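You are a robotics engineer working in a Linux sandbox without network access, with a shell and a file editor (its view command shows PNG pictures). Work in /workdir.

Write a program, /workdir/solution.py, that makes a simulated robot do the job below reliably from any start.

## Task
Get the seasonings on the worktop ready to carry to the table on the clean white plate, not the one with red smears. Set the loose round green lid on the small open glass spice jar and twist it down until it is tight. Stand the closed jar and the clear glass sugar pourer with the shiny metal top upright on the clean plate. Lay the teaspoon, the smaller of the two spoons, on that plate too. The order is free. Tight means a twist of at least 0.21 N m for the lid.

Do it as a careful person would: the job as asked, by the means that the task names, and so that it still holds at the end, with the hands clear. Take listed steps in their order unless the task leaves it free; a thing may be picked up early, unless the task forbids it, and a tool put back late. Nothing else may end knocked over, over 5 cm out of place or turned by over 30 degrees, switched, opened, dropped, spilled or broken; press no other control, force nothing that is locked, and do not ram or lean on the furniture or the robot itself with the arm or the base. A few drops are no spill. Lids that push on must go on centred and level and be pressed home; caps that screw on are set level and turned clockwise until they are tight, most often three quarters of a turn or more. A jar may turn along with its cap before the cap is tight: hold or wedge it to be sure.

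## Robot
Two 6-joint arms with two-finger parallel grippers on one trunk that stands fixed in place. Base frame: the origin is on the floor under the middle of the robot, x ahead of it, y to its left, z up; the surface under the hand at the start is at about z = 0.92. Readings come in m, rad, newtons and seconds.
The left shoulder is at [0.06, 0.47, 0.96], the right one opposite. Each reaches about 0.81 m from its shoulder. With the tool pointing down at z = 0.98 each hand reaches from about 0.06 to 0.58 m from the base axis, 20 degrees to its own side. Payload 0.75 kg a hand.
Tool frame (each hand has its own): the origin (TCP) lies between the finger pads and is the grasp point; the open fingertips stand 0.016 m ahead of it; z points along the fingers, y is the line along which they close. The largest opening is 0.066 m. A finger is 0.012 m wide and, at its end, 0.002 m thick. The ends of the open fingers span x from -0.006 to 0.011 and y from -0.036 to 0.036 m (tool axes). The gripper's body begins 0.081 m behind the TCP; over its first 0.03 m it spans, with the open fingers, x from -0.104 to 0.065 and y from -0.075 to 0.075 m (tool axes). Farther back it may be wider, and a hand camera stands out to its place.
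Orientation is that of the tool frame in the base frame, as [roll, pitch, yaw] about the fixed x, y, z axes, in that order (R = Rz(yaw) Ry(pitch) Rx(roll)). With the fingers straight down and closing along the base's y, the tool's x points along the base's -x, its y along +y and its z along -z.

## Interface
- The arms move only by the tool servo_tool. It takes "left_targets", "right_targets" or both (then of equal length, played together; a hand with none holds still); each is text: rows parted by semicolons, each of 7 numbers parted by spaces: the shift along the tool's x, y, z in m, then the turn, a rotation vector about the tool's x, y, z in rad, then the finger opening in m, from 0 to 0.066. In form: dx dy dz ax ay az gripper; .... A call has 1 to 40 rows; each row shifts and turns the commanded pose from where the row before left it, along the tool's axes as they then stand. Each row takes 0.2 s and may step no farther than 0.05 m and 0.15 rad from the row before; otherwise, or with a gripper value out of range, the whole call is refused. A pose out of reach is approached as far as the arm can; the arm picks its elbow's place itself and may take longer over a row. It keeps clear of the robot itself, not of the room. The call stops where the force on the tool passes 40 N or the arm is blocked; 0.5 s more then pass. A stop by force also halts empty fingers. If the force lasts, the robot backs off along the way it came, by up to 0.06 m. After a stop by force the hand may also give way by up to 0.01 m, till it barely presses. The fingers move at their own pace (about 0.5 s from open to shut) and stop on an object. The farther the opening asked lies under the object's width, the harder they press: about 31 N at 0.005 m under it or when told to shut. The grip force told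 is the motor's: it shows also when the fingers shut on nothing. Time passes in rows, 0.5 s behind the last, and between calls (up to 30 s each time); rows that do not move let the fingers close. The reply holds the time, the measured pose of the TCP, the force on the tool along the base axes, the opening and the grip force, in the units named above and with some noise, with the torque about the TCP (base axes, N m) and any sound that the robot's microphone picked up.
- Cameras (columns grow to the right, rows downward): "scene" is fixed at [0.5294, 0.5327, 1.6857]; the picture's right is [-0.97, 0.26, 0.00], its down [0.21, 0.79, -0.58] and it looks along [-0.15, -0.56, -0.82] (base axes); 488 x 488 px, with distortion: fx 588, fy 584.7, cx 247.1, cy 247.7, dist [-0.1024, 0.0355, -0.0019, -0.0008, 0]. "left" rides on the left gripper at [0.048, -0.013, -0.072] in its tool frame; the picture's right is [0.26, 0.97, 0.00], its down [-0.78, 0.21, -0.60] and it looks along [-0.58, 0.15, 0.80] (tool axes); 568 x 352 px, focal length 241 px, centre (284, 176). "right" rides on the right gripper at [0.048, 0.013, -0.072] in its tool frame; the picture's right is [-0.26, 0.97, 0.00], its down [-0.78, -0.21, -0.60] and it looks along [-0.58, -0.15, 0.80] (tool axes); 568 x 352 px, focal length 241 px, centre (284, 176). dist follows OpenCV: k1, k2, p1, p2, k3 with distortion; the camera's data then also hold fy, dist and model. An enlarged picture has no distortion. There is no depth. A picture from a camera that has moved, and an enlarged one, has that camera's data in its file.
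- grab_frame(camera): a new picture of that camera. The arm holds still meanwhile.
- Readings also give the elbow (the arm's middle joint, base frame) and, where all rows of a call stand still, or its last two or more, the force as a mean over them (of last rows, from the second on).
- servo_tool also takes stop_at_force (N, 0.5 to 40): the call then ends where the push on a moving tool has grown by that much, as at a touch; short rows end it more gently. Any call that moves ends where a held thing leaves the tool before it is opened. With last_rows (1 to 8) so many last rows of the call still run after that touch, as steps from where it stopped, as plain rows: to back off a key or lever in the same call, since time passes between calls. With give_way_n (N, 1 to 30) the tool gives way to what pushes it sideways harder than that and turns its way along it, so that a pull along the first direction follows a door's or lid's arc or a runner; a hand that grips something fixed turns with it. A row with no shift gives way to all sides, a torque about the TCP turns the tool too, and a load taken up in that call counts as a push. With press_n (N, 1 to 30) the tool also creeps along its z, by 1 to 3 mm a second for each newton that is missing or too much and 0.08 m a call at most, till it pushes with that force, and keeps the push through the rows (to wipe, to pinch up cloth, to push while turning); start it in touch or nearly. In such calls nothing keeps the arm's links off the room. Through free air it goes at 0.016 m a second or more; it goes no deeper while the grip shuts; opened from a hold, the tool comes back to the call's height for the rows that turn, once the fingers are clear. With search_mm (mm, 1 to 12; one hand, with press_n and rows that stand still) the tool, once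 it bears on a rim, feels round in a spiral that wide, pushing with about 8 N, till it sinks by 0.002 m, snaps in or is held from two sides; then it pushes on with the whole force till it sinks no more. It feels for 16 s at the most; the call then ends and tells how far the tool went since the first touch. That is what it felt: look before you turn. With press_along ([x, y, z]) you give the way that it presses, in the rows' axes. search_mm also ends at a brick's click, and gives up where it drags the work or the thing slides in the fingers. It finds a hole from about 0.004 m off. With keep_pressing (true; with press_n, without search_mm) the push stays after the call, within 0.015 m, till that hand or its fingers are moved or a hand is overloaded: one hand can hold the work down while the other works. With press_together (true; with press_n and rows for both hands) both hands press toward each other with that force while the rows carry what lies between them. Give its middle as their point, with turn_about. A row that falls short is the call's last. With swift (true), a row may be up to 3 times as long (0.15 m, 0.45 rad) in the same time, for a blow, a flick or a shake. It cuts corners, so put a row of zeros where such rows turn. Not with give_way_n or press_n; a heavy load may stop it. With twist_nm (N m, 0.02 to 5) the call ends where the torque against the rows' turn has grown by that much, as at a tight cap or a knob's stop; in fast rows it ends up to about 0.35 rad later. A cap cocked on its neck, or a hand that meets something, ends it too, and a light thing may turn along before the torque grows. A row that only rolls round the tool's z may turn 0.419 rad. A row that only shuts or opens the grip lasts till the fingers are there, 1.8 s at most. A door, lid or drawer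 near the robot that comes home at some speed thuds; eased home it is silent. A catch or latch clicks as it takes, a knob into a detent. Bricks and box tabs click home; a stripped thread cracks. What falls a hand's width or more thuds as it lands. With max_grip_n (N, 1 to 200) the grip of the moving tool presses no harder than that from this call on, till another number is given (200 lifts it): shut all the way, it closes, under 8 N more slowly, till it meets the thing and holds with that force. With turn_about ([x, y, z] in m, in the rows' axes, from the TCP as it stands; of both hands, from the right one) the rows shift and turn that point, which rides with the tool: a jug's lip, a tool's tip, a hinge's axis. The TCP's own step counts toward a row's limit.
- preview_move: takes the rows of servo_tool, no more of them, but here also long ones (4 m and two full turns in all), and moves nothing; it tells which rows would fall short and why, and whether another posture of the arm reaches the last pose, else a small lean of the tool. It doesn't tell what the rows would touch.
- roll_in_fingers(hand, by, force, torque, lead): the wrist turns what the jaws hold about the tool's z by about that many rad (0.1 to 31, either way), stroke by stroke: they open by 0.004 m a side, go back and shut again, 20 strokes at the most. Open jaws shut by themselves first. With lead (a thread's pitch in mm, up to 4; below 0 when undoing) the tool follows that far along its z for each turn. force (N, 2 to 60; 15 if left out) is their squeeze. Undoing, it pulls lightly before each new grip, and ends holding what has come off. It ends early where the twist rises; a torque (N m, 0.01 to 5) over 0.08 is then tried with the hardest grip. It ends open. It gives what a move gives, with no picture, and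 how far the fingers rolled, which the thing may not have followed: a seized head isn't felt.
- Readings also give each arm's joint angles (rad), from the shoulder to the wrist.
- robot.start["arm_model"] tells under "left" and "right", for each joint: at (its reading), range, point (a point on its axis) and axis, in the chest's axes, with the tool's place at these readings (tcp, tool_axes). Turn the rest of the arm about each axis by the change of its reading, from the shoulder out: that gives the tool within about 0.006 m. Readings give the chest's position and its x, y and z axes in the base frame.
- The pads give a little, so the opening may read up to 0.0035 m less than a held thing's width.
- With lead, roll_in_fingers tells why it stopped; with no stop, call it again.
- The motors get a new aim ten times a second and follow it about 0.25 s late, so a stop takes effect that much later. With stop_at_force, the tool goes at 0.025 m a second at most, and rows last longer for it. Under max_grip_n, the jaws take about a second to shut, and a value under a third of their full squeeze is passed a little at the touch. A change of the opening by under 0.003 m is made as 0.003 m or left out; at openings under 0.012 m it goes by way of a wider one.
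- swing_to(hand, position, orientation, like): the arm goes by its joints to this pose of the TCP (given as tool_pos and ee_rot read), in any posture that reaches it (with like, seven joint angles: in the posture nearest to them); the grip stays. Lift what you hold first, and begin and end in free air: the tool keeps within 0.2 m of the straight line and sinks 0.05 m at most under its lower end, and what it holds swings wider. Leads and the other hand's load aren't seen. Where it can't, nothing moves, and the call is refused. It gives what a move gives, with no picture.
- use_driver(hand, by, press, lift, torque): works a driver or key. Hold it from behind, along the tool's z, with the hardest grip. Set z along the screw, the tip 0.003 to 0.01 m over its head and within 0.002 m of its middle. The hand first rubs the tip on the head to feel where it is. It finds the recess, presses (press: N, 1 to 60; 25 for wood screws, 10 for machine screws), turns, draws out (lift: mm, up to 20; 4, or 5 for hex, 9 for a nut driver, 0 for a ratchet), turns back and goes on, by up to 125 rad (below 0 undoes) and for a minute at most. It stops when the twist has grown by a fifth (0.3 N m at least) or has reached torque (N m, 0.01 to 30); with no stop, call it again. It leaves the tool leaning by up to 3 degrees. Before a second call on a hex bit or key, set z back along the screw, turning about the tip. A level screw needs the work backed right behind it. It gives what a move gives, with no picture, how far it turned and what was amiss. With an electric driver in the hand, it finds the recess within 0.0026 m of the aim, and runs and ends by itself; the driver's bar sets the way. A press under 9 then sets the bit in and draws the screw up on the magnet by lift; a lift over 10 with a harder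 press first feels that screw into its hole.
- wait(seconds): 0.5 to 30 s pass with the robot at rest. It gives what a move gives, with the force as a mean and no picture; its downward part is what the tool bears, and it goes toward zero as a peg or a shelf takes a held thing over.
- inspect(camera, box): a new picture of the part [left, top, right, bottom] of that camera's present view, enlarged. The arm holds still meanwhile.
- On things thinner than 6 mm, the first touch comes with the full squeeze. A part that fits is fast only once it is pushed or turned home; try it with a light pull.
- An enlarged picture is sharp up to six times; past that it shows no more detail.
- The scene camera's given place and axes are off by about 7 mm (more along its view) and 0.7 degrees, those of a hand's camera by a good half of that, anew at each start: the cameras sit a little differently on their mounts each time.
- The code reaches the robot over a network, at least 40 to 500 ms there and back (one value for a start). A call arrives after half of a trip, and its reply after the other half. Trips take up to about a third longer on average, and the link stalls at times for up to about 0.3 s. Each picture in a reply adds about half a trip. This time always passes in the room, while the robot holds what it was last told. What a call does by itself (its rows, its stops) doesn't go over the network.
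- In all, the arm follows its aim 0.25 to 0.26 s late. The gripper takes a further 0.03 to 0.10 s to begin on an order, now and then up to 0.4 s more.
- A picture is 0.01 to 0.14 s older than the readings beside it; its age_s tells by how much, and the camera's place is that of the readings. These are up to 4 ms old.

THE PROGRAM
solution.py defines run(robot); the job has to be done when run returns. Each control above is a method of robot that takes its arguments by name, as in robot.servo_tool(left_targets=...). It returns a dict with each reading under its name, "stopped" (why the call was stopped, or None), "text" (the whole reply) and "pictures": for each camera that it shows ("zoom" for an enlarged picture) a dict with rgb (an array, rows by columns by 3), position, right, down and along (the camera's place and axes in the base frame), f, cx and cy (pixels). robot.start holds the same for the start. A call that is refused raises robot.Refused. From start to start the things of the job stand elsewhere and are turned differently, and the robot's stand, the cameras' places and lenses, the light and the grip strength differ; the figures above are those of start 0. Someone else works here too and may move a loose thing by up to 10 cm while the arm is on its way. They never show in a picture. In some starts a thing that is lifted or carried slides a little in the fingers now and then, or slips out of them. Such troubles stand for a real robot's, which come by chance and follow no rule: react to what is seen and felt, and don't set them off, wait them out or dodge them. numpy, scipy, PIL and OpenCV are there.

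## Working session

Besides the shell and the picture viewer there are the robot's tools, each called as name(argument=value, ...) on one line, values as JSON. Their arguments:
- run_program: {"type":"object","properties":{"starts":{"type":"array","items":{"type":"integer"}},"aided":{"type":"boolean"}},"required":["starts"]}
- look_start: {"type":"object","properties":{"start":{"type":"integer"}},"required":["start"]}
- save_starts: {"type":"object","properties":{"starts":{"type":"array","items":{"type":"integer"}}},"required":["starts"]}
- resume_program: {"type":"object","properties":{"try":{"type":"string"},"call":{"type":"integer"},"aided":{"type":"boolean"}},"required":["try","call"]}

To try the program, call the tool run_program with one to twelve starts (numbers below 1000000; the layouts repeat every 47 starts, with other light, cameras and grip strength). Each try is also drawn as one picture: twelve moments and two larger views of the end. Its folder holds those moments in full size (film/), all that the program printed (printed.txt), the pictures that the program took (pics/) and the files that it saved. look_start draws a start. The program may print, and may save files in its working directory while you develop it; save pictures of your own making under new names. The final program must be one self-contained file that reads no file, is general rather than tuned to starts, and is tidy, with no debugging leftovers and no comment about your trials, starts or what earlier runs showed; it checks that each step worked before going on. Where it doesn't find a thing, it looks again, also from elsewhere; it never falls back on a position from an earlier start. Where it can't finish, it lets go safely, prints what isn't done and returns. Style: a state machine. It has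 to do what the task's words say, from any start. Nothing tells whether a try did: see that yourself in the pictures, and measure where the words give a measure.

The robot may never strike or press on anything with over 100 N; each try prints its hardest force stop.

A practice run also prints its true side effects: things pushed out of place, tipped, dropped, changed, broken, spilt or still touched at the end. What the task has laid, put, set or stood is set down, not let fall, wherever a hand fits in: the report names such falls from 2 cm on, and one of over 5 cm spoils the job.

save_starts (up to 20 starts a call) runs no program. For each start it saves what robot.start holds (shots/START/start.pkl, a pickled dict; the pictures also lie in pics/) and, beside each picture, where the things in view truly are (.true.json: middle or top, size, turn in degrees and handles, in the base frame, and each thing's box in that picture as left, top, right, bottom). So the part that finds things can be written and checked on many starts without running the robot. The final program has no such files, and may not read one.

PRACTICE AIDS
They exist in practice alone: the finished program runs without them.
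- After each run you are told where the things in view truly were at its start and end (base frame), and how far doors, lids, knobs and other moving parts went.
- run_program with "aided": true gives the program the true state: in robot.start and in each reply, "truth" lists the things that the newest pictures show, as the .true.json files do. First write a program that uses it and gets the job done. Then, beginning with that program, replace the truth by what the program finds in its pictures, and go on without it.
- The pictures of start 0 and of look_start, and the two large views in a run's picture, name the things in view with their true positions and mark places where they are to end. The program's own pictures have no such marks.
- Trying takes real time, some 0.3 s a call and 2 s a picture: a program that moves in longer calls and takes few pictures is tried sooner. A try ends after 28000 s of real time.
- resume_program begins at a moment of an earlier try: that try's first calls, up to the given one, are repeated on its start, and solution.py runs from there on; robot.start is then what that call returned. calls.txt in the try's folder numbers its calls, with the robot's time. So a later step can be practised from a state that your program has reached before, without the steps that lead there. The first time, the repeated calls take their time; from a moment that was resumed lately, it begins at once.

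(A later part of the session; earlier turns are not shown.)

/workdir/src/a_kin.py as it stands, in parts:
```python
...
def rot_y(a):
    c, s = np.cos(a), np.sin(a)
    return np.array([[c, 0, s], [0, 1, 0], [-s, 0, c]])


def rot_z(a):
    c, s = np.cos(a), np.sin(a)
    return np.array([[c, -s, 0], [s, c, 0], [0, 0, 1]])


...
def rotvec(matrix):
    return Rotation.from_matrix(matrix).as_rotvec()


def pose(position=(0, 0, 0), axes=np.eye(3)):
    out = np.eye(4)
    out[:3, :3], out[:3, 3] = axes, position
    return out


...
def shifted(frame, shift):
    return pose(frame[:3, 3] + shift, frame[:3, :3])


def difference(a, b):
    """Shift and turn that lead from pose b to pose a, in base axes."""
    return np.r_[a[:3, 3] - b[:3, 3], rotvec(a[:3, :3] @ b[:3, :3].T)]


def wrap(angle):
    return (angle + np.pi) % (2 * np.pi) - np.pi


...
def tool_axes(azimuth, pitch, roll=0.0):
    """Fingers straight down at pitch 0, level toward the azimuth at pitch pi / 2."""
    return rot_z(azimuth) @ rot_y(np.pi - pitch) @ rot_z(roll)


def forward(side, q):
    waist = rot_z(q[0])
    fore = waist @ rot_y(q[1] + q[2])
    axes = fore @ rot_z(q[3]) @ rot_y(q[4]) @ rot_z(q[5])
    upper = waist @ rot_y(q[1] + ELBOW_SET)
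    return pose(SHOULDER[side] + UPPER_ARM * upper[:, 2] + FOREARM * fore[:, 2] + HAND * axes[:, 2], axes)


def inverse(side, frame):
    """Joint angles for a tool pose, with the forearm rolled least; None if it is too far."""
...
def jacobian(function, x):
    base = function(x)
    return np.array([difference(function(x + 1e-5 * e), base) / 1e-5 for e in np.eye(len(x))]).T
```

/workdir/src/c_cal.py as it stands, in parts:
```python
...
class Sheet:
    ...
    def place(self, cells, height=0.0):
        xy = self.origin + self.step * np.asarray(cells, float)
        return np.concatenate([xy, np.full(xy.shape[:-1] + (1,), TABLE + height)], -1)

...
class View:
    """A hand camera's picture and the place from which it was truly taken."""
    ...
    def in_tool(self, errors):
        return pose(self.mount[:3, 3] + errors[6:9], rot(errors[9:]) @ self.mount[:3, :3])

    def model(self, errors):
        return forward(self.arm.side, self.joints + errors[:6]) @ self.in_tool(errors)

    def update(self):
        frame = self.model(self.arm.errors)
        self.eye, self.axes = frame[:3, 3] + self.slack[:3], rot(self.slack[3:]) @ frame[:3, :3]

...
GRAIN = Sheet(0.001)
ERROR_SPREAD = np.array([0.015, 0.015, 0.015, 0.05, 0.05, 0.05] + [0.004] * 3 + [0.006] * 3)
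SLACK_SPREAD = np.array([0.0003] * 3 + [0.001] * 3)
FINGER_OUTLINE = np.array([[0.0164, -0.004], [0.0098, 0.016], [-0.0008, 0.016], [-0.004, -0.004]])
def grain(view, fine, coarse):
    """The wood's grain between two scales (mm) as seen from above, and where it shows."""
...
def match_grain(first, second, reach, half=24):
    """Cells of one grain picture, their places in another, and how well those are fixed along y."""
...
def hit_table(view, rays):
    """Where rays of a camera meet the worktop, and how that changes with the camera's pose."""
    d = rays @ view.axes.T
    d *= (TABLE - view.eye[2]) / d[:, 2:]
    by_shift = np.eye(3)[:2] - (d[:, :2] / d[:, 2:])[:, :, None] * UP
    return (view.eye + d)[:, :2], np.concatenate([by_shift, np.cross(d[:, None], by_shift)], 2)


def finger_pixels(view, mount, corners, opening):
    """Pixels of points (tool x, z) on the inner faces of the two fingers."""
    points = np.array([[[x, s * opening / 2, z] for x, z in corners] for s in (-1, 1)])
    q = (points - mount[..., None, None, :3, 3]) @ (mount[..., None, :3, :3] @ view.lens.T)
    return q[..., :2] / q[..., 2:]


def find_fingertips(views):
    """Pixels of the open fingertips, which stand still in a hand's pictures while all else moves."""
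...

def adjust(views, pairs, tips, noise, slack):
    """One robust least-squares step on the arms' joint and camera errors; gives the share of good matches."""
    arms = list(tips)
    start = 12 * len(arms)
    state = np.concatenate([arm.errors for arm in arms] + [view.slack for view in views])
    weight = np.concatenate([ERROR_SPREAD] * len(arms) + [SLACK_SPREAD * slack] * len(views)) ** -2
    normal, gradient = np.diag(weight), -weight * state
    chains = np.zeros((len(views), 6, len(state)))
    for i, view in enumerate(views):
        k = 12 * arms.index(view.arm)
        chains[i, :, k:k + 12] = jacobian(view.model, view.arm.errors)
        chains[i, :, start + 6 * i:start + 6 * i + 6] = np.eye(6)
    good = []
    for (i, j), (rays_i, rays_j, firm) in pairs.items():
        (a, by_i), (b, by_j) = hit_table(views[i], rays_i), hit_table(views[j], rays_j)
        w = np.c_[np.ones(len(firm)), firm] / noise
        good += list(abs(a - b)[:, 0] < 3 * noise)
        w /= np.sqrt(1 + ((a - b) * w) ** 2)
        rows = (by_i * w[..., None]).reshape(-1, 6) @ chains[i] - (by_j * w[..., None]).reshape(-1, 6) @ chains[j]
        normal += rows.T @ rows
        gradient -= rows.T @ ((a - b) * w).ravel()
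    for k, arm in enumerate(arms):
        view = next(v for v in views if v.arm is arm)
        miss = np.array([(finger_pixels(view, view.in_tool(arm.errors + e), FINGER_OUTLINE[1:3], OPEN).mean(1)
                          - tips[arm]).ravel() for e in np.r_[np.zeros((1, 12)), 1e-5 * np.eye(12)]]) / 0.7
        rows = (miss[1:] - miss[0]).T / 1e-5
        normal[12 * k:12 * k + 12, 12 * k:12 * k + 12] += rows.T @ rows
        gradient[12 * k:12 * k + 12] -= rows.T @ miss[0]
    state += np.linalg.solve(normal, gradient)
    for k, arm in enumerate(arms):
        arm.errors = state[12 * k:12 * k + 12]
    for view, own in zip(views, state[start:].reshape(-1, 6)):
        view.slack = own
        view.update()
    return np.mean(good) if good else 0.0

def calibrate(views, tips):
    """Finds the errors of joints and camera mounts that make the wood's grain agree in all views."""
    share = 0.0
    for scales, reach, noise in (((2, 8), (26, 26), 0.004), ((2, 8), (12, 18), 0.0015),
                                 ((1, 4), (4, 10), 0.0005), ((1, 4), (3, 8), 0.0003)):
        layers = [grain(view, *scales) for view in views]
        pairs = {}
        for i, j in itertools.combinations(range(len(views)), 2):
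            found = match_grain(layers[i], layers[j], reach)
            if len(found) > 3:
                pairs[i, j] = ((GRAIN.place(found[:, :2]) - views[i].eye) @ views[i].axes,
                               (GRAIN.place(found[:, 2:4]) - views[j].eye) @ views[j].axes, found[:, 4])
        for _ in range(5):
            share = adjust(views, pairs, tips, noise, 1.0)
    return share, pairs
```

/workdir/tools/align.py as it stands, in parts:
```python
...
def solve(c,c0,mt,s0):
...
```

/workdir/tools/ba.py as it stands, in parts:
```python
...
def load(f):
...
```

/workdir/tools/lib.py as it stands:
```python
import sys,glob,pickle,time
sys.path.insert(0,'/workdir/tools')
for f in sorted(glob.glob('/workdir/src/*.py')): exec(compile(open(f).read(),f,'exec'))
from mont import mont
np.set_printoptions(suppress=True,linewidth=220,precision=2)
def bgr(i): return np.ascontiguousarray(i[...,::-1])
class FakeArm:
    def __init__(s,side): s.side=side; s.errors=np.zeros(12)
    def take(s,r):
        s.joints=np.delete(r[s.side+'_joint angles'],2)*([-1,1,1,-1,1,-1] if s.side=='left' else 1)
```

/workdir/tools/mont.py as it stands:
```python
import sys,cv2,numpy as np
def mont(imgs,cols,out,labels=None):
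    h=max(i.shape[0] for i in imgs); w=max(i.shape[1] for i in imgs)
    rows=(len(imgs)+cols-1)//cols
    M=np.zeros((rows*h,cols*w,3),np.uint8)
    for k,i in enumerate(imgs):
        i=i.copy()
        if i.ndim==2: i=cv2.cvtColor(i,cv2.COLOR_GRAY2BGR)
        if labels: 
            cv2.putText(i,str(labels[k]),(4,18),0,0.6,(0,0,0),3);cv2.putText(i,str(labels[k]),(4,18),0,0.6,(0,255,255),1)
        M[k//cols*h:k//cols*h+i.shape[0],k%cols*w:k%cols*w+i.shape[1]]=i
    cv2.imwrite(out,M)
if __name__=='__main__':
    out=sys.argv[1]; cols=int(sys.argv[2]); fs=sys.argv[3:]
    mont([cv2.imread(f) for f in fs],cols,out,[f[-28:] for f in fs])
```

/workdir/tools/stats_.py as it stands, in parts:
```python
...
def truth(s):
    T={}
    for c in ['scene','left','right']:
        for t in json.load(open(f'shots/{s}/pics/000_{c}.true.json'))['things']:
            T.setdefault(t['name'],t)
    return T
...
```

View /workdir/view/a.png

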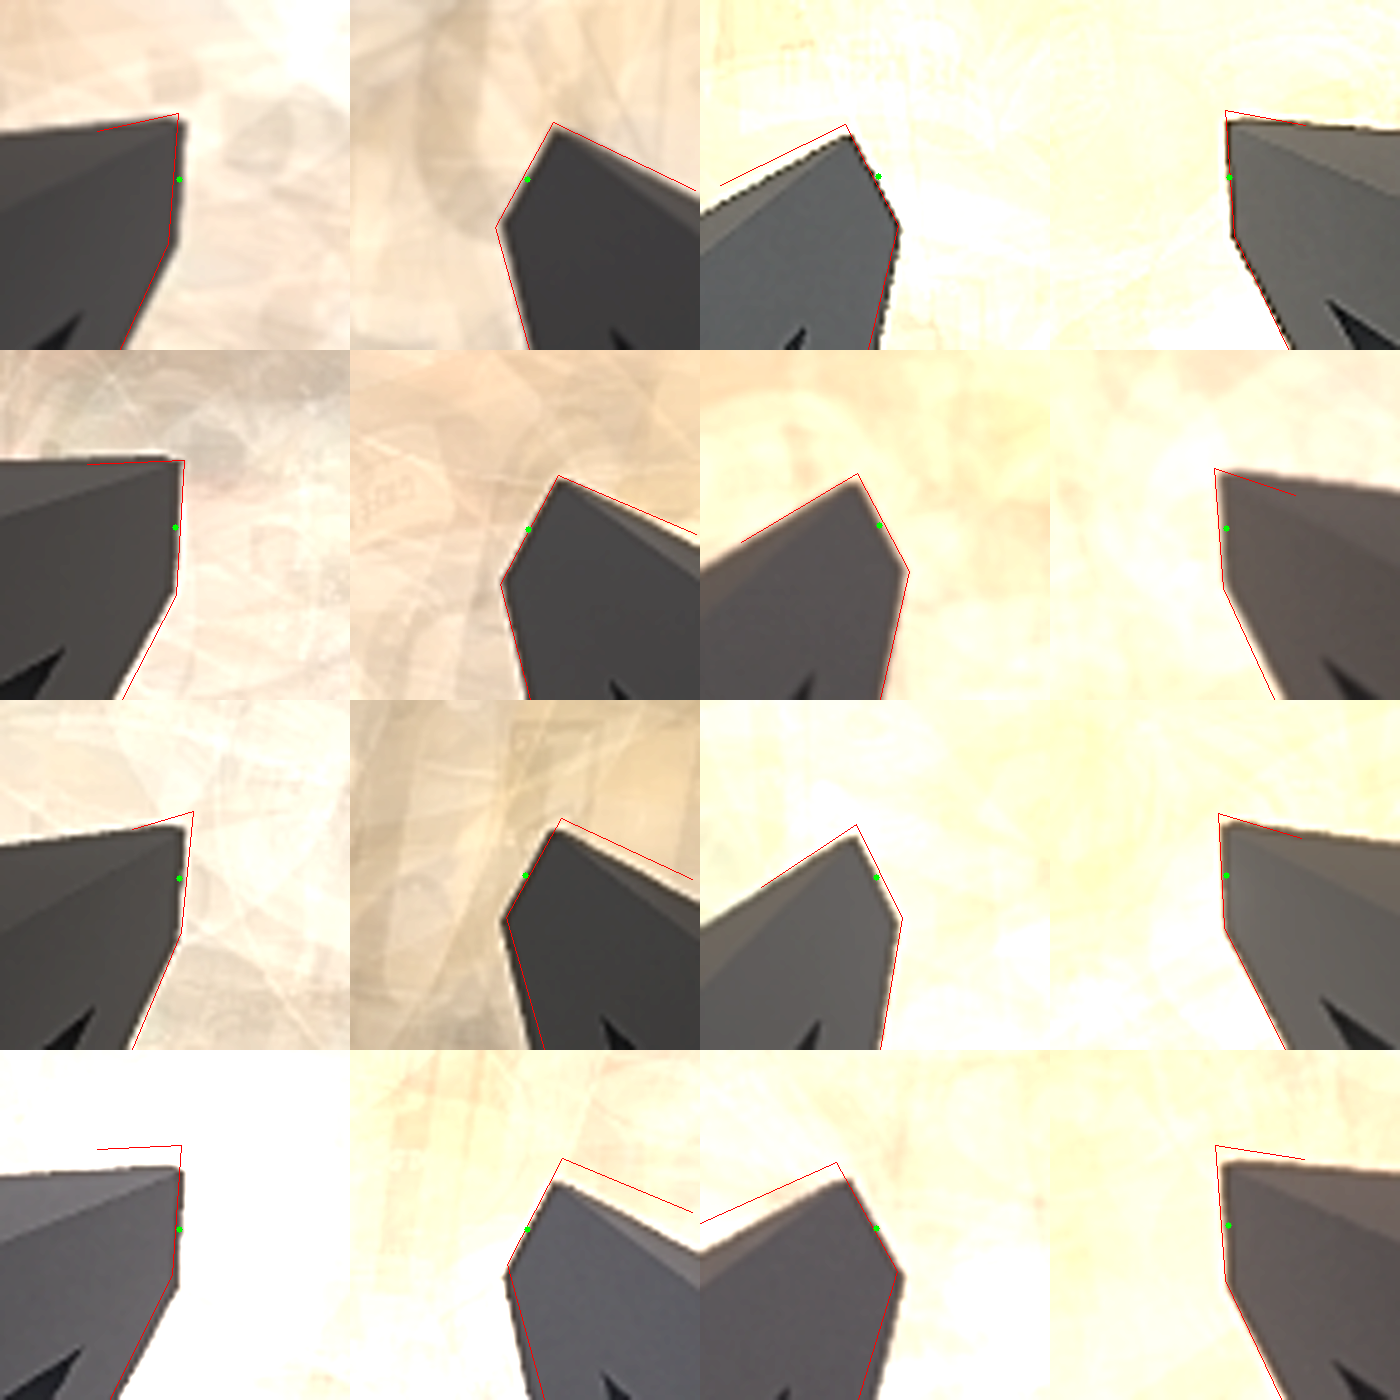

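```bash
cd /workdir; cat > /tmp/t3.py <<'E'
exec(open('/workdir/tools/lib.py').read())
out={}
for s in (0,7,23,28):
    L=pickle.load(open(f'runs/006_start{s}/log.pkl','rb')); E,S=pickle.load(open(f'/tmp/cal{s}.pkl','rb'))
    arms={h:FakeArm(h) for h in SHOULDER}; V=[]
    for h,e in E: arms[h].errors=e
    for t,r,e in L:
        if t=='pic':
            a=arms[e[0]]; a.take(e[2]); V.append(View(a,r['pictures'][e[0]]))
    for v,k in zip(V,S): v.slack=k; v.update()
    layers=[grain(v,1,4) for v in V]; pairs={}
    for i, j in itertools.combinations(range(len(V)), 2):
        found = match_grain(layers[i], layers[j], (3,8))
        if len(found) > 3: pairs[i, j] = ((GRAIN.place(found[:, :2]) - V[i].eye) @ V[i].axes,(GRAIN.place(found[:, 2:4]) - V[j].eye) @ V[j].axes, found[:, 4])
    # information matrix on the free poses
    n=len(V); H=np.zeros((6*n,6*n)); g=np.zeros(6*n)
    for (i, j), (ri, rj, firm) in pairs.items():
        (a, bi), (b, bj) = hit_table(V[i], ri), hit_table(V[j], rj)
        w = np.c_[np.ones(len(firm)), firm] / 0.0003; w /= np.sqrt(1 + ((a - b) * w) ** 2)
        J=(np.concatenate([bi,-bj],2)*w[...,None]).reshape(-1,12); ix=np.r_[6*i:6*i+6,6*j:6*j+6]
        H[np.ix_(ix,ix)]+=J.T@J; g[ix]-=J.T@((a-b)*w).ravel()
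    tips={a.side:find_fingertips([v for v in V if v.arm is a]) for a in arms.values()}
    out[s]=dict(H=H,g=g,tips=tips,V=[dict(side=v.arm.side,q=v.joints,mount=v.mount,T=pose(v.eye,v.axes),lens=v.lens) for v in V],E=dict(E))
pickle.dump(out,open('/tmp/info.pkl','wb'))
E
python3 /tmp/t3.py; cat > /tmp/t4.py <<'E'
exec(open('/workdir/tools/lib.py').read())
from types import SimpleNamespace as NS
D=pickle.load(open('/tmp/info.pkl','rb'))
def tau(h,q):
    W=rot_z(q[0]); F=W@rot_y(q[1]+q[2]); G=F@rot_z(q[3]); R=G@rot_y(q[4])@rot_z(q[5]); S=SHOULDER[h]
    e=S+UPPER_ARM*(W@rot_y(q[1]+ELBOW_SET))[:,2]; w=e+FOREARM*F[:,2]; P=[S,S,e,w,w,w]; A=[W[:,2],W[:,1],W[:,1],F[:,2],G[:,1],R[:,2]]
    ms=[(0.8,P[1]+(P[2]-P[1])*0.67,1),(0.75,P[2]+(P[3]-P[2])*0.6,2),(0.85,P[3]+R@[-0.012,0,0.085],5)]
    return np.array([sum(m*np.cross(c-P[j],[0,0,-9.8])@A[j] for m,c,k in ms if k>=j) for j in range(6)])
GR={'off':[.015]*3+[.05]*3,'he':[.004]*3+[.006]*3,'fing':[.002]*3,'sag':[1e-9,.005,.005,.03,.03,.1],'play':[1e-9]*3+[.01]*3,'gain':[.01]*6,'base':[.003]*3+[.005]*2,'len':[.002]*6,'tilt':[.005]*8,'sin':[.005]*12}
def model(v,x,g):
    z=lambda k:x[g[k]] if k in g else np.zeros(len(GR[k]))
    q=v['q']+z('off')+z('sag')*v['tau']+z('play')*np.tanh(v['tau']/0.02)+z('gain')*v['q']+z('sin')[:6]*np.sin(v['q'])+z('sin')[6:]*np.cos(v['q'])
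    b,l,t=z('base'),z('len'),z('tilt')
    T=pose(SHOULDER[v['side']]+b[:3],rot([b[3],b[4],0]))@pose((0,0,0),rot_z(q[0]))@pose((l[0],l[1],0),rot([t[0],0,0])@rot_y(q[1]+ELBOW_SET))
    T=T@pose((0,0,UPPER_ARM+l[2]),rot([t[1],0,t[2]])@rot_y(q[2]-ELBOW_SET))@pose((l[4],0,FOREARM+l[3]),rot([t[3],0,0])@rot_z(q[3])@rot([t[4],0,0])@rot_y(q[4]))@pose((0,l[5],0),rot([t[5],0,0])@rot_z(q[5]))@pose((0,0,HAND))
    he=z('he'); m=pose(v['mount'][:3,3]+he[:3],rot(he[3:])@v['mount'][:3,:3])
    return T@shifted(m,z('fing')),m
for opt in sys.argv[1:]:
  print(opt)
  for s,d in D.items():
    g={};sd=[]
    for k in ['off','he']+[o for o in opt.split(',') if o]: g[k]=slice(len(sd),len(sd)+len(GR[k])); sd+=GR[k]
    m=len(sd); V=d['V']; n=len(V); x=np.zeros((2,m)); sides=['left','right']
    for v in V: v['tau']=tau(v['side'],v['q'])
    for k in (0,1): x[k,:12]=d['E'][sides[k]]
    W=np.tile(SLACK_SPREAD,n)**-2.; Hf=d['H']; Ci=np.linalg.inv(Hf+np.diag(W))
    for it in range(3):
        J=np.zeros((6*n,2*m)); r=np.zeros(6*n); N=np.diag(np.tile(sd,2)**-2.); gr=-N@x.ravel(); tm=[]
        for i,v in enumerate(V):
            k=sides.index(v['side']); f=lambda y:model(v,y,g)[0]; J[6*i:6*i+6,k*m:k*m+m]=jacobian(f,x[k]); r[6*i:6*i+6]=difference(f(x[k]),v['T'])
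        Hm=np.diag(W)-W[:,None]*Ci*W[None]; gm=W*(Ci@d['g'])
        N+=J.T@Hm@J; gr+=J.T@(gm-Hm@r)
        for k in (0,1):
            v=[v for v in V if v['side']==sides[k]][0]; f=lambda y:(finger_pixels(NS(lens=v['lens']),model(v,y,g)[1],FINGER_OUTLINE[1:3],OPEN).mean(1)-d['tips'][sides[k]]).ravel()/0.7
            r0=f(x[k]); Jt=np.array([(f(x[k]+1e-5*e)-r0)/1e-5 for e in np.eye(m)]).T; N[k*m:k*m+m,k*m:k*m+m]+=Jt.T@Jt; gr[k*m:k*m+m]-=Jt.T@r0; tm.append(r0)
        x+=np.linalg.solve(N,gr).reshape(2,m)
    sl=(Ci@(d['g']+W*r)-r).reshape(-1,6)
    print(s,'slack',np.sqrt((sl**2).mean(0))*1e3,'tip %.1f'%np.sqrt(np.mean(np.square(tm))),'q0',x[:,0]*1e3,*[(k,(x[:,g[k]]*1e3).round(1).tolist()) for k in list(g)[2:] if len(g)<=4])
E
python3 /tmp/t4.py '' fing fing,sag fing,play fing,gain fing,base fing,len fing,tilt fing,base,len,tilt fing,base,len,tilt,sag,gain,play| cut -c1-330
```

```text
0 slack [0.29 0.28 0.27 0.55 0.99 0.64] tip 1.2 q0 [-23.04  -7.67]
7 slack [0.14 0.18 0.26 0.54 0.62 0.56] tip 1.1 q0 [10.46 15.26]
23 slack [0.23 0.24 0.27 0.39 0.86 0.62] tip 1.8 q0 [ 3.29 23.46]
28 slack [0.26 0.31 0.28 0.82 0.76 0.91] tip 3.5 q0 [17.67 15.66]
fing
0 slack [0.28 0.27 0.28 0.56 0.98 0.64] tip 0.2 q0 [-23.09  -7.89] ('fing', [[-0.2, 0.5, -0.1], [-0.7, 0.2, 0.5]])
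7 slack [0.14 0.18 0.26 0.53 0.61 0.56] tip 0.1 q0 [10.6  15.22] ('fing', [[0.1, -0.4, -0.2], [0.5, 0.3, -1.5]])
23 slack [0.24 0.21 0.27 0.4  0.79 0.62] tip 0.1 q0 [ 3.6  23.27] ('fing', [[-0.9, -0.7, -0.5], [0.1, -0.0, -1.5]])
28 slack [0.2  0.24 0.29 0.83 0.63 0.88] tip 0.1 q0 [17.91 14.92] ('fing', [[-2.1, 0.3, -0.4], [-1.4, 0.5, -0.6]])
fing,sag
0 slack [0.26 0.3  0.23 0.69 0.55 0.59] tip 0.2 q0 [-21.88  -7.74] ('fing', [[-0.1, 0.5, -0.5], [-0.7, 0.1, 0.3]]) ('sag', [[0.0, 0.1, -0.2, 1.1, -5.2, -31.3], [0.0, -0.5, 1.7, -4.0, -3.4, -11.2]])
7 slack [0.14 0.17 0.24 0.53 0.47 0.53] tip 0.1 q0 [10.64 14.81] ('fing', [[0.2, -0.3, -0.4], [0.5, 0.3, -1.5]]) ('sag', [[0.0, -0.2, 0.9, -0.4, -3.2, -32.6], [0.0, 0.0, 1.0, 5.0, -1.8, 23.6]])
23 slack [0.22 0.21 0.23 0.49 0.62 0.57] tip 0.1 q0 [ 3.53 22.83] ('fing', [[-0.8, -0.7, -0.7], [0.0, -0.0, -1.5]]) ('sag', [[0.0, -0.1, 1.4, -1.4, -5.0, -39.9], [0.0, 0.1, 1.7, 4.8, -2.6, 9.4]])
28 slack [0.22 0.24 0.24 0.71 0.62 0.8 ] tip 0.1 q0 [16.94 14.43] ('fing', [[-2.0, 0.3, -0.6], [-1.4, 0.6, -0.5]]) ('sag', [[0.0, -0.2, 0.9, -7.5, -4.1, -30.1], [0.0, 0.5, 0.2, 0.8, -0.4, 82.5]])
fing,play
0 slack [0.27 0.27 0.27 0.58 0.94 0.59] tip 0.2 q0 [-23.1   -7.87] ('fing', [[-0.2, 0.5, -0.1], [-0.8, 0.2, 0.5]]) ('play', [[0.0, -0.0, 0.0, 0.4, -0.5, -0.9], [0.0, 0.0, -0.0, 0.2, 0.0, -0.1]])
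7 slack [0.14 0.18 0.26 0.5  0.6  0.52] tip 0.1 q0 [10.58 15.26] ('fing', [[0.1, -0.4, -0.2], [0.5, 0.3, -1.5]]) ('play', [[0.0, 0.0, -0.0, 0.2, -0.0, -0.9], [0.0, 0.0, -0.0, 0.5, -0.1, 0.7]])
23 slack [0.23 0.21 0.27 0.36 0.8  0.57] tip 0.1 q0 [ 3.57 23.31] ('fing', [[-0.9, -0.7, -0.5], [0.0, -0.0, -1.5]]) ('play', [[0.0, 0.0, -0.0, 0.5, -0.0, -1.0], [0.0, 0.0, 0.0, 0.5, -0.1, 0.3]])
28 slack [0.2  0.24 0.29 0.8  0.68 0.77] tip 0.1 q0 [17.93 14.98] ('fing', [[-2.1, 0.3, -0.4], [-1.5, 0.5, -0.6]]) ('play', [[0.0, 0.0, -0.0, -0.1, -0.0, -0.7], [0.0, 0.0, 0.0, 0.4, 0.1, 2.5]])
fing,gain
0 slack [0.25 0.27 0.25 0.63 0.56 0.63] tip 0.2 q0 [-20.2  -6.5] ('fing', [[-0.1, 0.6, -0.4], [-0.7, 0.2, 0.2]]) ('gain', [[1.6, 2.0, 1.5, -5.4, 3.0, 0.2], [-1.5, -1.7, 1.6, 6.2, 1.7, -0.1]])
7 slack [0.15 0.16 0.25 0.57 0.44 0.55] tip 0.1 q0 [10.42 16.72] ('fing', [[0.2, -0.3, -0.5], [0.5, 0.3, -1.5]]) ('gain', [[-0.4, -1.3, 0.2, -0.5, 1.4, -0.2], [-2.4, -0.1, 0.1, -3.5, 0.2, -0.0]])
23 slack [0.16 0.16 0.22 0.47 0.54 0.57] tip 0.1 q0 [ 3.17 26.16] ('fing', [[-0.8, -0.7, -0.7], [0.2, 0.1, -1.4]]) ('gain', [[-0.8, 1.4, 2.5, -2.3, 2.4, -0.1], [-4.4, 2.4, 2.2, -9.4, 1.0, -0.2]])
28 slack [0.22 0.24 0.27 0.71 0.67 0.91] tip 0.1 q0 [14.6  15.66] ('fing', [[-2.1, 0.3, -0.7], [-1.4, 0.6, -0.6]]) ('gain', [[-2.4, -2.8, -0.4, 3.4, 1.4, -0.0], [-1.8, 0.4, -2.3, -0.2, -0.8, -0.2]])
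fing,base
0 slack [0.15 0.2  0.18 0.5  0.59 0.6 ] tip 0.2 q0 [-12.87   0.4 ] ('fing', [[-0.2, 0.8, -0.9], [-0.9, 0.3, -0.1]]) ('base', [[-5.6, -1.6, -1.1, -0.7, 5.8], [5.6, 1.6, -2.8, 0.8, -1.2]])
7 slack [0.16 0.16 0.24 0.54 0.54 0.49] tip 0.1 q0 [11.01 14.31] ('fing', [[0.1, -0.3, -0.6], [0.4, 0.3, -1.8]]) ('base', [[-0.1, -0.7, -1.4, -1.0, -1.1], [0.1, 0.7, -1.4, -1.7, -1.0]])
23 slack [0.13 0.13 0.17 0.4  0.47 0.52] tip 0.1 q0 [ 5.25 21.76] ('fing', [[-0.9, -0.6, -0.7], [-0.1, 0.0, -1.6]]) ('base', [[-0.4, -1.2, -1.1, -0.5, -0.0], [0.4, 1.2, -1.0, -4.4, -0.0]])
28 slack [0.14 0.2  0.18 0.59 0.53 0.52] tip 0.1 q0 [11.81  8.06] ('fing', [[-2.1, 0.2, -0.3], [-1.6, 0.6, -0.8]]) ('base', [[2.9, 0.1, -0.6, -1.5, -2.2], [-2.9, -0.1, -0.6, -3.1, -4.4]])
fing,len
0 slack [0.29 0.34 0.2  0.72 0.75 0.66] tip 0.2 q0 [-17.17  -4.81] ('fing', [[-0.3, 0.6, 0.2], [-0.9, 0.0, -0.3]]) ('len', [[-0.6, -1.4, -0.1, -0.1, -0.3, -1.7], [3.3, -0.5, -1.7, -0.6, -0.9, -0.7]])
7 slack [0.27 0.16 0.23 0.58 0.46 0.55] tip 0.1 q0 [11.62 13.77] ('fing', [[-0.1, -0.3, -0.4], [0.3, 0.2, -1.8]]) ('len', [[1.4, -0.8, -1.3, -0.6, -1.0, -1.5], [1.4, 0.1, -1.2, -1.4, -0.0, 1.5]])
23 slack [0.22 0.16 0.21 0.44 0.57 0.57] tip 0.1 q0 [ 4.95 21.44] ('fing', [[-0.9, -0.6, -0.1], [0.1, -0.1, -1.4]]) ('len', [[0.5, -0.6, 0.0, 0.3, -0.0, -1.3], [-0.4, 0.2, -0.1, -0.0, 1.1, 1.0]])
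28 slack [0.31 0.26 0.23 0.77 0.44 0.87] tip 0.1 q0 [14.94  9.86] ('fing', [[-2.4, 0.4, -0.7], [-1.7, 0.5, -0.7]]) ('len', [[3.3, -0.7, -1.9, -1.8, -0.6, -0.9], [-1.2, 0.9, -1.3, -1.5, -0.0, 3.4]])
fing,tilt
0 slack [0.25 0.26 0.25 0.7  0.83 0.65] tip 0.2 q0 [-23.04  -7.75] ('fing', [[-0.3, 0.6, 0.1], [-0.7, 0.2, 0.5]]) ('tilt', [[2.8, -3.8, -0.9, 0.9, -1.8, 0.1, 0.0, 0.0], [0.4, -0.6, -0.2, -0.5, 0.0, -0.4, 0.0, 0.0]])
7 slack [0.17 0.18 0.25 0.52 0.5  0.45] tip 0.1 q0 [ 9.49 14.95] ('fing', [[0.1, -0.3, -0.1], [0.5, 0.3, -1.4]]) ('tilt', [[0.6, -0.7, 0.8, -0.7, -0.1, 0.3, 0.0, 0.0], [-2.1, 0.6, 0.4, -0.1, 0.9, 0.5, 0.0, 0.0]])
23 slack [0.19 0.13 0.23 0.36 0.62 0.48] tip 0.1 q0 [ 2.21 21.86] ('fing', [[-0.9, -0.6, -0.3], [0.0, 0.0, -1.2]]) ('tilt', [[2.0, -2.1, 0.8, -1.0, 0.3, -0.2, 0.0, 0.0], [-4.8, 1.1, 1.0, 1.0, -0.1, 0.2, 0.0, 0.0]])
28 slack [0.21 0.21 0.28 0.69 0.5  0.52] tip 0.1 q0 [17.17 13.52] ('fing', [[-2.1, 0.4, -0.4], [-1.5, 0.6, -0.4]]) ('tilt', [[-1.0, 0.5, 1.4, 0.1, 1.3, 0.3, 0.0, 0.0], [-6.4, 1.2, -1.3, 0.7, -0.0, -0.7, 0.0, 0.0]])
fing,base,len,tilt
0 slack [0.17 0.17 0.17 0.47 0.57 0.53] tip 0.3 q0 [-11.32   0.82]
7 slack [0.19 0.16 0.21 0.53 0.51 0.45] tip 0.4 q0 [10.77 15.51]
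23 slack [0.14 0.12 0.16 0.39 0.45 0.46] tip 0.2 q0 [ 4.47 23.3 ]
28 slack [0.2  0.17 0.18 0.5  0.52 0.43] tip 0.3 q0 [10.95  8.62]
fing,base,len,tilt,sag,gain,play
0 slack [0.19 0.18 0.18 0.34 0.4  0.57] tip 0.4 q0 [-11.47   2.69]
7 slack [0.22 0.18 0.2  0.49 0.39 0.5 ] tip 0.5 q0 [ 9.49 17.31]
23 slack [0.15 0.12 0.17 0.35 0.34 0.46] tip 0.2 q0 [ 4.1  25.68]
28 slack [0.22 0.21 0.19 0.48 0.39 0.55] tip 0.4 q0 [ 9.58 11.51]
```

```bash
cd /workdir; python3 - <<'E'
exec(open('/workdir/tools/lib.py').read())
L=pickle.load(open(f'runs/006_start7/log.pkl','rb'))
ims=[];lab=[]
for t,r,e in L:
    if t=='pic' and e[0]=='left':
        ims.append(cv2.resize(bgr(r['pictures']['left']['rgb']),None,fx=0.7,fy=0.7,interpolation=cv2.INTER_AREA)); lab.append('%d %s'%(len(lab),np.round(e[2]['left_tool_pos'],2)))
mont(ims,4,'view/a.png',lab)
E
```

```text
(no output)
```

View /workdir/view/a.png

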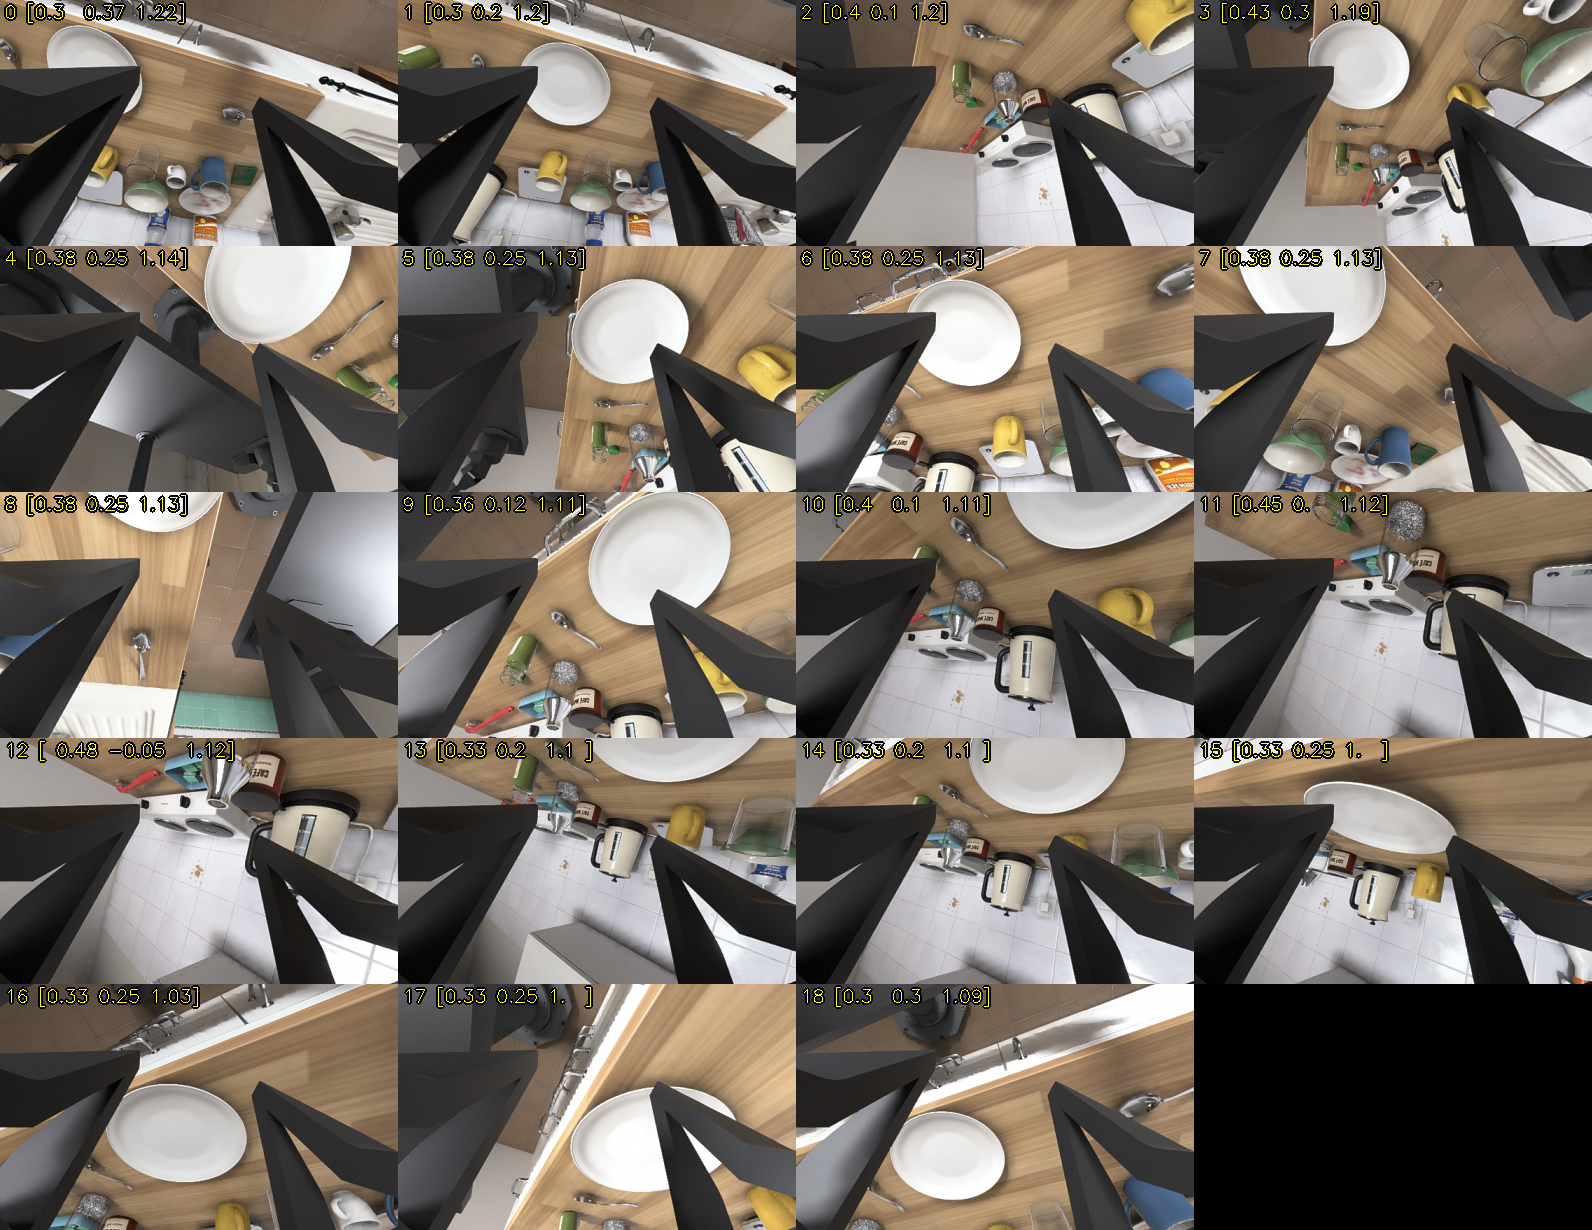

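```bash
cd /workdir
cat > src/b_arm.py <<'E'
# ---------------------------------------------------------------- arms

# What calibration finds for an arm: joint offsets, shift and turn of the camera on its mount,
# shift of the fingers on the wrist, shift and tilt of the arm's foot.
ERROR_SPREAD = np.array([0.012] * 3 + [0.045] * 3 + [0.004] * 3 + [0.005] * 3 + [0.001] * 3
                        + [0.004, 0.004, 0.002, 0.003, 0.003])
JOINT_LAG = np.array([0.004, 0.012, 0.007, 0.004, 0.004, 0.006])


class Arm:
    """One arm, steered in true poses: it allows for its own errors and for the friction in its joints."""

    def __init__(self, robot, side):
        self.robot, self.side = robot, side
        self.errors = np.zeros(len(ERROR_SPREAD))
        self.grip = OPEN
        self.note(robot.start)
        self.aim = self.joints

    def note(self, reply):
        self.reply = reply
        self.width = reply[self.side + "_gripper_width"]
        q = np.delete(reply[self.side + "_joint angles"], 2) * ([-1, 1, 1, -1, 1, -1] if self.side == "left" else 1)
        slopes = jacobian(lambda x: forward(self.side, x), q)[:3]
        self.joints = q + np.linalg.pinv(slopes) @ (reply[self.side + "_tool_pos"] - forward(self.side, q)[:3, 3])

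    def foot(self, errors):
        tilt = rot([errors[18], errors[19], 0])
        return pose(errors[15:18] + SHOULDER[self.side] - tilt @ SHOULDER[self.side], tilt)

    def tool_at(self, joints, errors=None):
        errors = self.errors if errors is None else errors
        return self.foot(errors) @ forward(self.side, joints + errors[:6]) @ pose(errors[12:15])

    @property
    def tool(self):
        return self.tool_at(self.joints)

    def azimuth(self, point):
        return np.arctan2(*(point[:2] - SHOULDER[self.side][:2])[::-1])

    def solve(self, target, margin=0.0):
        """The joint readings at which the tool truly has this pose, or None if it is out of reach."""
        frame = np.linalg.inv(self.foot(self.errors)) @ target @ pose(-self.errors[12:15])
        q = inverse(self.side, frame)
        if q is not None and abs(q[4]) < 0.35:
            # The wrist is nearly straight: keep the hand in the arm's plane, or the forearm would flip.
            turn = wrap(self.azimuth(frame[:3, 3]) - np.arctan2(frame[1, 2], frame[0, 2]))
            q = inverse(self.side, pose(frame[:3, 3], rot_z(turn) @ frame[:3, :3])) if abs(turn) < 0.06 else None
        if q is None:
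            return None
        q = q - self.errors[:6]
        return q if np.all(q > JOINT_LOW + margin) and np.all(q < JOINT_HIGH - margin) else None

    def lag(self, joints, ways):
        """How far a joint's command must run ahead before the joint follows, going one way or the other."""
        lag = JOINT_LAG * ways
        return lag

    def send(self, aims, **options):
        """Plays joint commands as rows of servo_tool; tells whether all of them ran."""
        rows, frame = [], forward(self.side, self.aim)
        for a, b in zip([self.aim] + aims, aims):
            step = difference(forward(self.side, b), forward(self.side, a))
            parts = int(max(np.linalg.norm(step[:3]) / 0.04, np.linalg.norm(step[3:]) / 0.13)) + 1
            for k in range(1, parts + 1):
                target = forward(self.side, a + (b - a) * k / parts)
                row = np.linalg.inv(frame) @ target
                rows.append(" ".join(f"{v:.6f}" for v in (*row[:3, 3], *rotvec(row[:3, :3]), self.grip)))
                frame = target
        self.aim = aims[-1]
        for k in range(0, len(rows), 40):
            self.note(self.robot.servo_tool(**{self.side + "_targets": "; ".join(rows[k:k + 40])}, **options))
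            if self.reply["stopped"] or "out of reach" in self.reply["text"]:
                self.aim = self.joints
                return False
        return True

    def follow(self, path, **options):
        """Leads the joints along a path of readings, each commanded ahead by its lag."""
        lead, turned, aims = self.aim - self.joints, self.joints, []
        for q in path:
            moving = abs(q - turned) > 0.25 * JOINT_LAG
            ways = np.sign(q - turned)
            lead = np.where(moving, self.lag(q, ways), lead)
            turned = np.where(moving, q, turned)
            aims.append(turned + lead)
        return self.send(aims, **options)

    def swing(self, target):
        """Goes to a pose joint by joint, for long ways high over the things."""
        start, end = self.joints, self.solve(target)
        step = difference(target, self.tool)
        count = max(np.linalg.norm(step[:3]) / 0.025, np.linalg.norm(step[3:]) / 0.085, abs(end - start).max() / 0.085)
        return self.follow([start + s * (end - start) for s in ease(count)])

    def glide(self, targets, pace=0.012, **options):
        """Goes through poses in straight lines, by `pace` a row."""
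        corners = [self.tool] + list(targets)
        steps = [difference(b, a) for a, b in zip(corners, corners[1:])]
        marks = np.cumsum([0] + [max(np.linalg.norm(s[:3]), 0.15 * np.linalg.norm(s[3:]), 1e-6) for s in steps])
        path = []
        for s in ease(marks[-1] / pace):
            k = min(np.searchsorted(marks, s * marks[-1]), len(steps)) - 1
            part = steps[k] * (s * marks[-1] - marks[k]) / (marks[k + 1] - marks[k])
            path.append(self.solve(pose(corners[k][:3, 3] + part[:3], rot(part[3:]) @ corners[k][:3, :3]), -0.05))
        return self.follow([q for q in path if q is not None], **options)

    def settle(self, target, within=0.0006, tries=7):
        """Corrects what friction has left over; the sticky shoulder is moved only if it must be."""
        weights = np.array([1 / 0.0003] * 3 + [1 / 0.005] * 3)
        for _ in range(tries):
            miss = difference(target, self.tool)
            if np.linalg.norm(miss[:3]) < within and np.linalg.norm(miss[3:]) < 20 * within:
                break
            slopes = jacobian(self.tool_at, self.joints) * weights[:, None]
            for shoulder in (1 / 0.01, 1e5):
                damping = np.diag([10, shoulder, 10, 50, 10, 10]) ** 2
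                change = np.linalg.solve(slopes.T @ slopes + damping, slopes.T @ (miss * weights))
                if abs(change[1]) > 0.004:
                    break
            ways, lead = np.sign(change), self.aim - self.joints
            lead = ways * np.maximum(ways * lead, 0.8 * ways * self.lag(self.joints, ways))
            aim = np.where(abs(change) > 0.0005, self.joints + change + lead, self.aim)
            if not self.send([(self.aim + aim) / 2, aim, aim]):
                break
        return np.linalg.norm(difference(target, self.tool)[:3])

    def anchor(self):
        """Ties the command to the arm's present place, after calls that leave it unknown."""
        here = forward(self.side, self.joints)
        self.note(self.robot.swing_to(hand=self.side, position=here[:3, 3].tolist(),
                                      orientation=Rotation.from_matrix(here[:3, :3]).as_euler("xyz").tolist(),
                                      like=list(self.reply[self.side + "_joint angles"])))
        self.aim = inverse(self.side, here)

    def set_grip(self, opening, **options):
        self.grip = float(np.clip(opening, 0, OPEN))
        self.send([self.aim] * 2, **options)

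    def look(self):
        return View(self, self.robot.grab_frame(camera=self.side)["pictures"][self.side])


def ease(count):
    """Shares of a way that start and end gently, about `count` steps' worth."""
    t = np.linspace(0, 1, int(1.3 * count) + 4)[1:]
    return t - 0.8 * np.sin(2 * np.pi * t) / (2 * np.pi)


E
python3 - <<'E'
s=open('src/c_cal.py').read()
s=s.replace('ERROR_SPREAD = np.array([0.015, 0.015, 0.015, 0.05, 0.05, 0.05] + [0.004] * 3 + [0.006] * 3)\n','')
s=s.replace('SLACK_SPREAD = np.array([0.0003] * 3 + [0.001] * 3)','SLACK_SPREAD = np.array([0.0002] * 3 + [0.0006] * 3)')
s=s.replace('rot(errors[9:]) @','rot(errors[9:12]) @')
s=s.replace('return forward(self.arm.side, self.joints + errors[:6]) @ self.in_tool(errors)','return self.arm.tool_at(self.joints, errors) @ self.in_tool(errors)')
s=s.replace('''    start = 12 * len(arms)
''','''    size = len(ERROR_SPREAD)
    own = {arm: slice(size * k, size * (k + 1)) for k, arm in enumerate(arms)}
    start = size * len(arms)
''')
s=s.replace('''        k = 12 * arms.index(view.arm)
        chains[i, :, k:k + 12] =''','''        chains[i, :, own[view.arm]] =''')
s=s.replace('''    for k, arm in enumerate(arms):
        view = next''','''    for arm in arms:
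        view = next''')
s=s.replace('np.r_[np.zeros((1, 12)), 1e-5 * np.eye(12)]','np.r_[np.zeros((1, size)), 1e-5 * np.eye(size)]')
s=s.replace('normal[12 * k:12 * k + 12, 12 * k:12 * k + 12]','normal[own[arm], own[arm]]').replace('gradient[12 * k:12 * k + 12]','gradient[own[arm]]')
s=s.replace('''    for k, arm in enumerate(arms):
        arm.errors = state[12 * k:12 * k + 12]
    for view, own in zip(views, state[start:].reshape(-1, 6)):
        view.slack = own''','''    for arm in arms:
        arm.errors = state[own[arm]]
    for view, slack in zip(views, state[start:].reshape(-1, 6)):
        view.slack = slack''')
s=s.replace('def adjust(views, pairs, tips, noise, slack):','def adjust(views, pairs, tips, noise):').replace('[SLACK_SPREAD * slack]','[SLACK_SPREAD]').replace('noise, 1.0)','noise)')
open('src/c_cal.py','w').write(s)
E
cat > tools/lib.py <<'E'
import sys,glob,pickle,time,os
sys.path.insert(0,'/workdir/tools')
for f in sorted(glob.glob('/workdir/src/*.py')): exec(compile(open(f).read(),f,'exec'))
from mont import mont
from types import SimpleNamespace as NS
np.set_printoptions(suppress=True,linewidth=220,precision=2)
def bgr(i): return np.ascontiguousarray(i[...,::-1])
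def load_log(d):
    """-> start, list of (name, kwargs, reply) with pictures decoded"""
    L=pickle.load(open(d+'/log.pkl','rb'))
    for n,k,r in L:
        for p in (r.get('pictures') or {}).values() if isinstance(r,dict) else ():
            if 'png' in p: p['rgb']=cv2.imdecode(p.pop('png'),1)
    return L[0][2],L[1:]
def load_views(d):
    st,L=load_log(d); rb=NS(start=st); arms={h:Arm(rb,h) for h in SHOULDER}; V=[]
    for i,(n,k,r) in enumerate(L):
        if n in('grab_frame','inspect'):
            if k['camera'] in arms:
                a=arms[k['camera']]; v=View(a,list(r['pictures'].values())[0]); v.truth=r.get('truth'); v.call=i; V.append(v)
        elif isinstance(r,dict) and 'left_tool_pos' in r:
            for a in arms.values(): a.note(r)
    return arms,V,L
E
cat > exp/rec.py <<'E'


# ---- development only
import pickle, copy, traceback
np.set_printoptions(suppress=True, linewidth=200, precision=2)
LOG = []
def mark(name, **k): LOG.append(('mark', dict(k, name=name), {}))
class Rec:
    def __init__(s, robot):
        s.r = robot; s.start = robot.start; s.Refused = robot.Refused; s.truth = {}; s.keep('start', {}, robot.start)
    def keep(s, n, k, r):
        c = dict(r); c['pictures'] = {}
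        for t in r.get('truth') or []: s.truth[t['name']] = t
        if n != 'start':
            for cam, p in (r.get('pictures') or {}).items():
                p = dict(p); p['png'] = cv2.imencode('.png', np.asarray(p.pop('rgb')))[1]; c['pictures'][cam] = p
        LOG.append((n, k, c))
    def __getattr__(s, n):
        f = getattr(s.r, n)
        def call(**k):
            r = f(**k); s.keep(n, k, r); return r
        return call
def recorded(f):
    def run(robot):
        try: f(Rec(robot))
        except Exception: print(traceback.format_exc()[-900:])
        finally: pickle.dump(LOG, open('log.pkl', 'wb'))
    return run
E
cat > tools/build.py <<'E'
import sys,glob
s=''.join(open(f).read() for f in sorted(glob.glob('/workdir/src/*.py')))
if len(sys.argv)>1:
    s+=open('/workdir/exp/rec.py').read()+''.join(open(f'/workdir/exp/{a}.py').read() for a in sys.argv[1:])+'\nrun = recorded(run)\n'
else: s=s.rstrip()+'\n'
compile(s,'solution.py','exec'); open('/workdir/solution.py','w').write(s); print(len(s.split('\n')),'lines')
E
cat > exp/sv.py <<'E'
SURVEY = [(0.33, 0.33, 1.20, 0.0, -0.6), (0.43, 0.27, 1.19, 0.15, 1.2), (0.45, 0.22, 1.13, 0.0, -1.6), (0.36, 0.12, 1.19, 0.1, -0.5), (0.40, 0.08, 1.19, 0.35, 0.5),
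          (0.30, 0.02, 1.13, 0.1, 0.0), (0.46, 0.02, 1.13, 0.65, 0.0), (0.33, 0.2, 1.12, 0.5, 0.0)]
def spot(arm, x, y, z, pitch, roll):
    s = 1 if arm.side == 'left' else -1
    p = np.array([x, s * y, z]); return pose(p, tool_axes(arm.azimuth(p), pitch, s * roll))
def park(arm): arm.swing(spot(arm, 0.24, 0.45, 1.17, 0.2, 0))
def survey(robot):
    arms = {h: Arm(robot, h) for h in SHOULDER}; V = []
    for a in arms.values(): a.anchor(); park(a)
    for a in arms.values():
        for s in SURVEY:
            T = spot(a, *s)
            if a.solve(T) is None: print('skip', s); continue
            a.swing(T); mark('lag', side=a.side, aim=a.aim, q=a.joints, want=a.solve(T)); V.append(a.look())
        park(a)
    return arms, V
E
cat > exp/e5.py <<'E'
def run(robot):
    arms, V = survey(robot)
    rng = np.random.default_rng(1)
    for a in arms.values():
        for k in range(9):
            while True:
                pt = rng.choice([0, 0, 0.7, 1.0, 1.35]); T = spot(a, rng.uniform(0.3, 0.5), rng.uniform(-0.1, 0.3), 1.18, pt, rng.uniform(-1, 1) * (pt == 0))
                U = shifted(T, [0, 0, -0.04]); W = shifted(U, [0, 0, -0.012])
                if a.solve(T, .03) is not None and a.solve(W, .03) is not None: break
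            a.swing(T); mark('lag', side=a.side, aim=a.aim, q=a.joints, want=a.solve(T))
            for G in (U, W, U):
                a.glide([G]); mark('lag', side=a.side, aim=a.aim, q=a.joints, want=a.solve(G)); e0 = difference(a.tool, G); n = len(LOG)
                if G is not W or k % 2: a.settle(G)
                mark('settle', side=a.side, e0=e0, e1=difference(a.tool, G), n=len(LOG) - n, pitch=pt)
        park(a)
E
python3 tools/build.py sv e5; python3 - <<'E'
exec(open('/workdir/tools/lib.py').read()); exec(open('exp/sv.py').read())
a=Arm(NS(start=pickle.load(open('shots/0/start.pkl','rb'))),'left')
for s in SURVEY+[(0.24, 0.45, 1.17, 0.2, 0)]: print(s,a.solve(spot(a,*s),-1))
E
```

```text
524 lines
(0.33, 0.33, 1.2, 0.0, -0.6) [-0.48 -0.08  1.18 -0.    2.04 -0.6 ]
(0.43, 0.27, 1.19, 0.15, 1.2) [-0.5   0.25  0.79 -0.    1.95  1.2 ]
(0.45, 0.22, 1.13, 0.0, -1.6) [-0.57  0.49  0.62  0.    2.03 -1.6 ]
(0.36, 0.12, 1.19, 0.1, -0.5) None
(0.4, 0.08, 1.19, 0.35, 0.5) None
(0.3, 0.02, 1.13, 0.1, 0.0) None
(0.46, 0.02, 1.13, 0.65, 0.0) [-0.84  0.5   0.75  0.    1.24 -0.  ]
(0.33, 0.2, 1.12, 0.5, 0.0) [-0.79 -0.24  1.71 -0.    1.17 -0.  ]
(0.24, 0.45, 1.17, 0.2, 0) [-0.11 -0.63  1.76 -0.    1.81  0.  ]
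```

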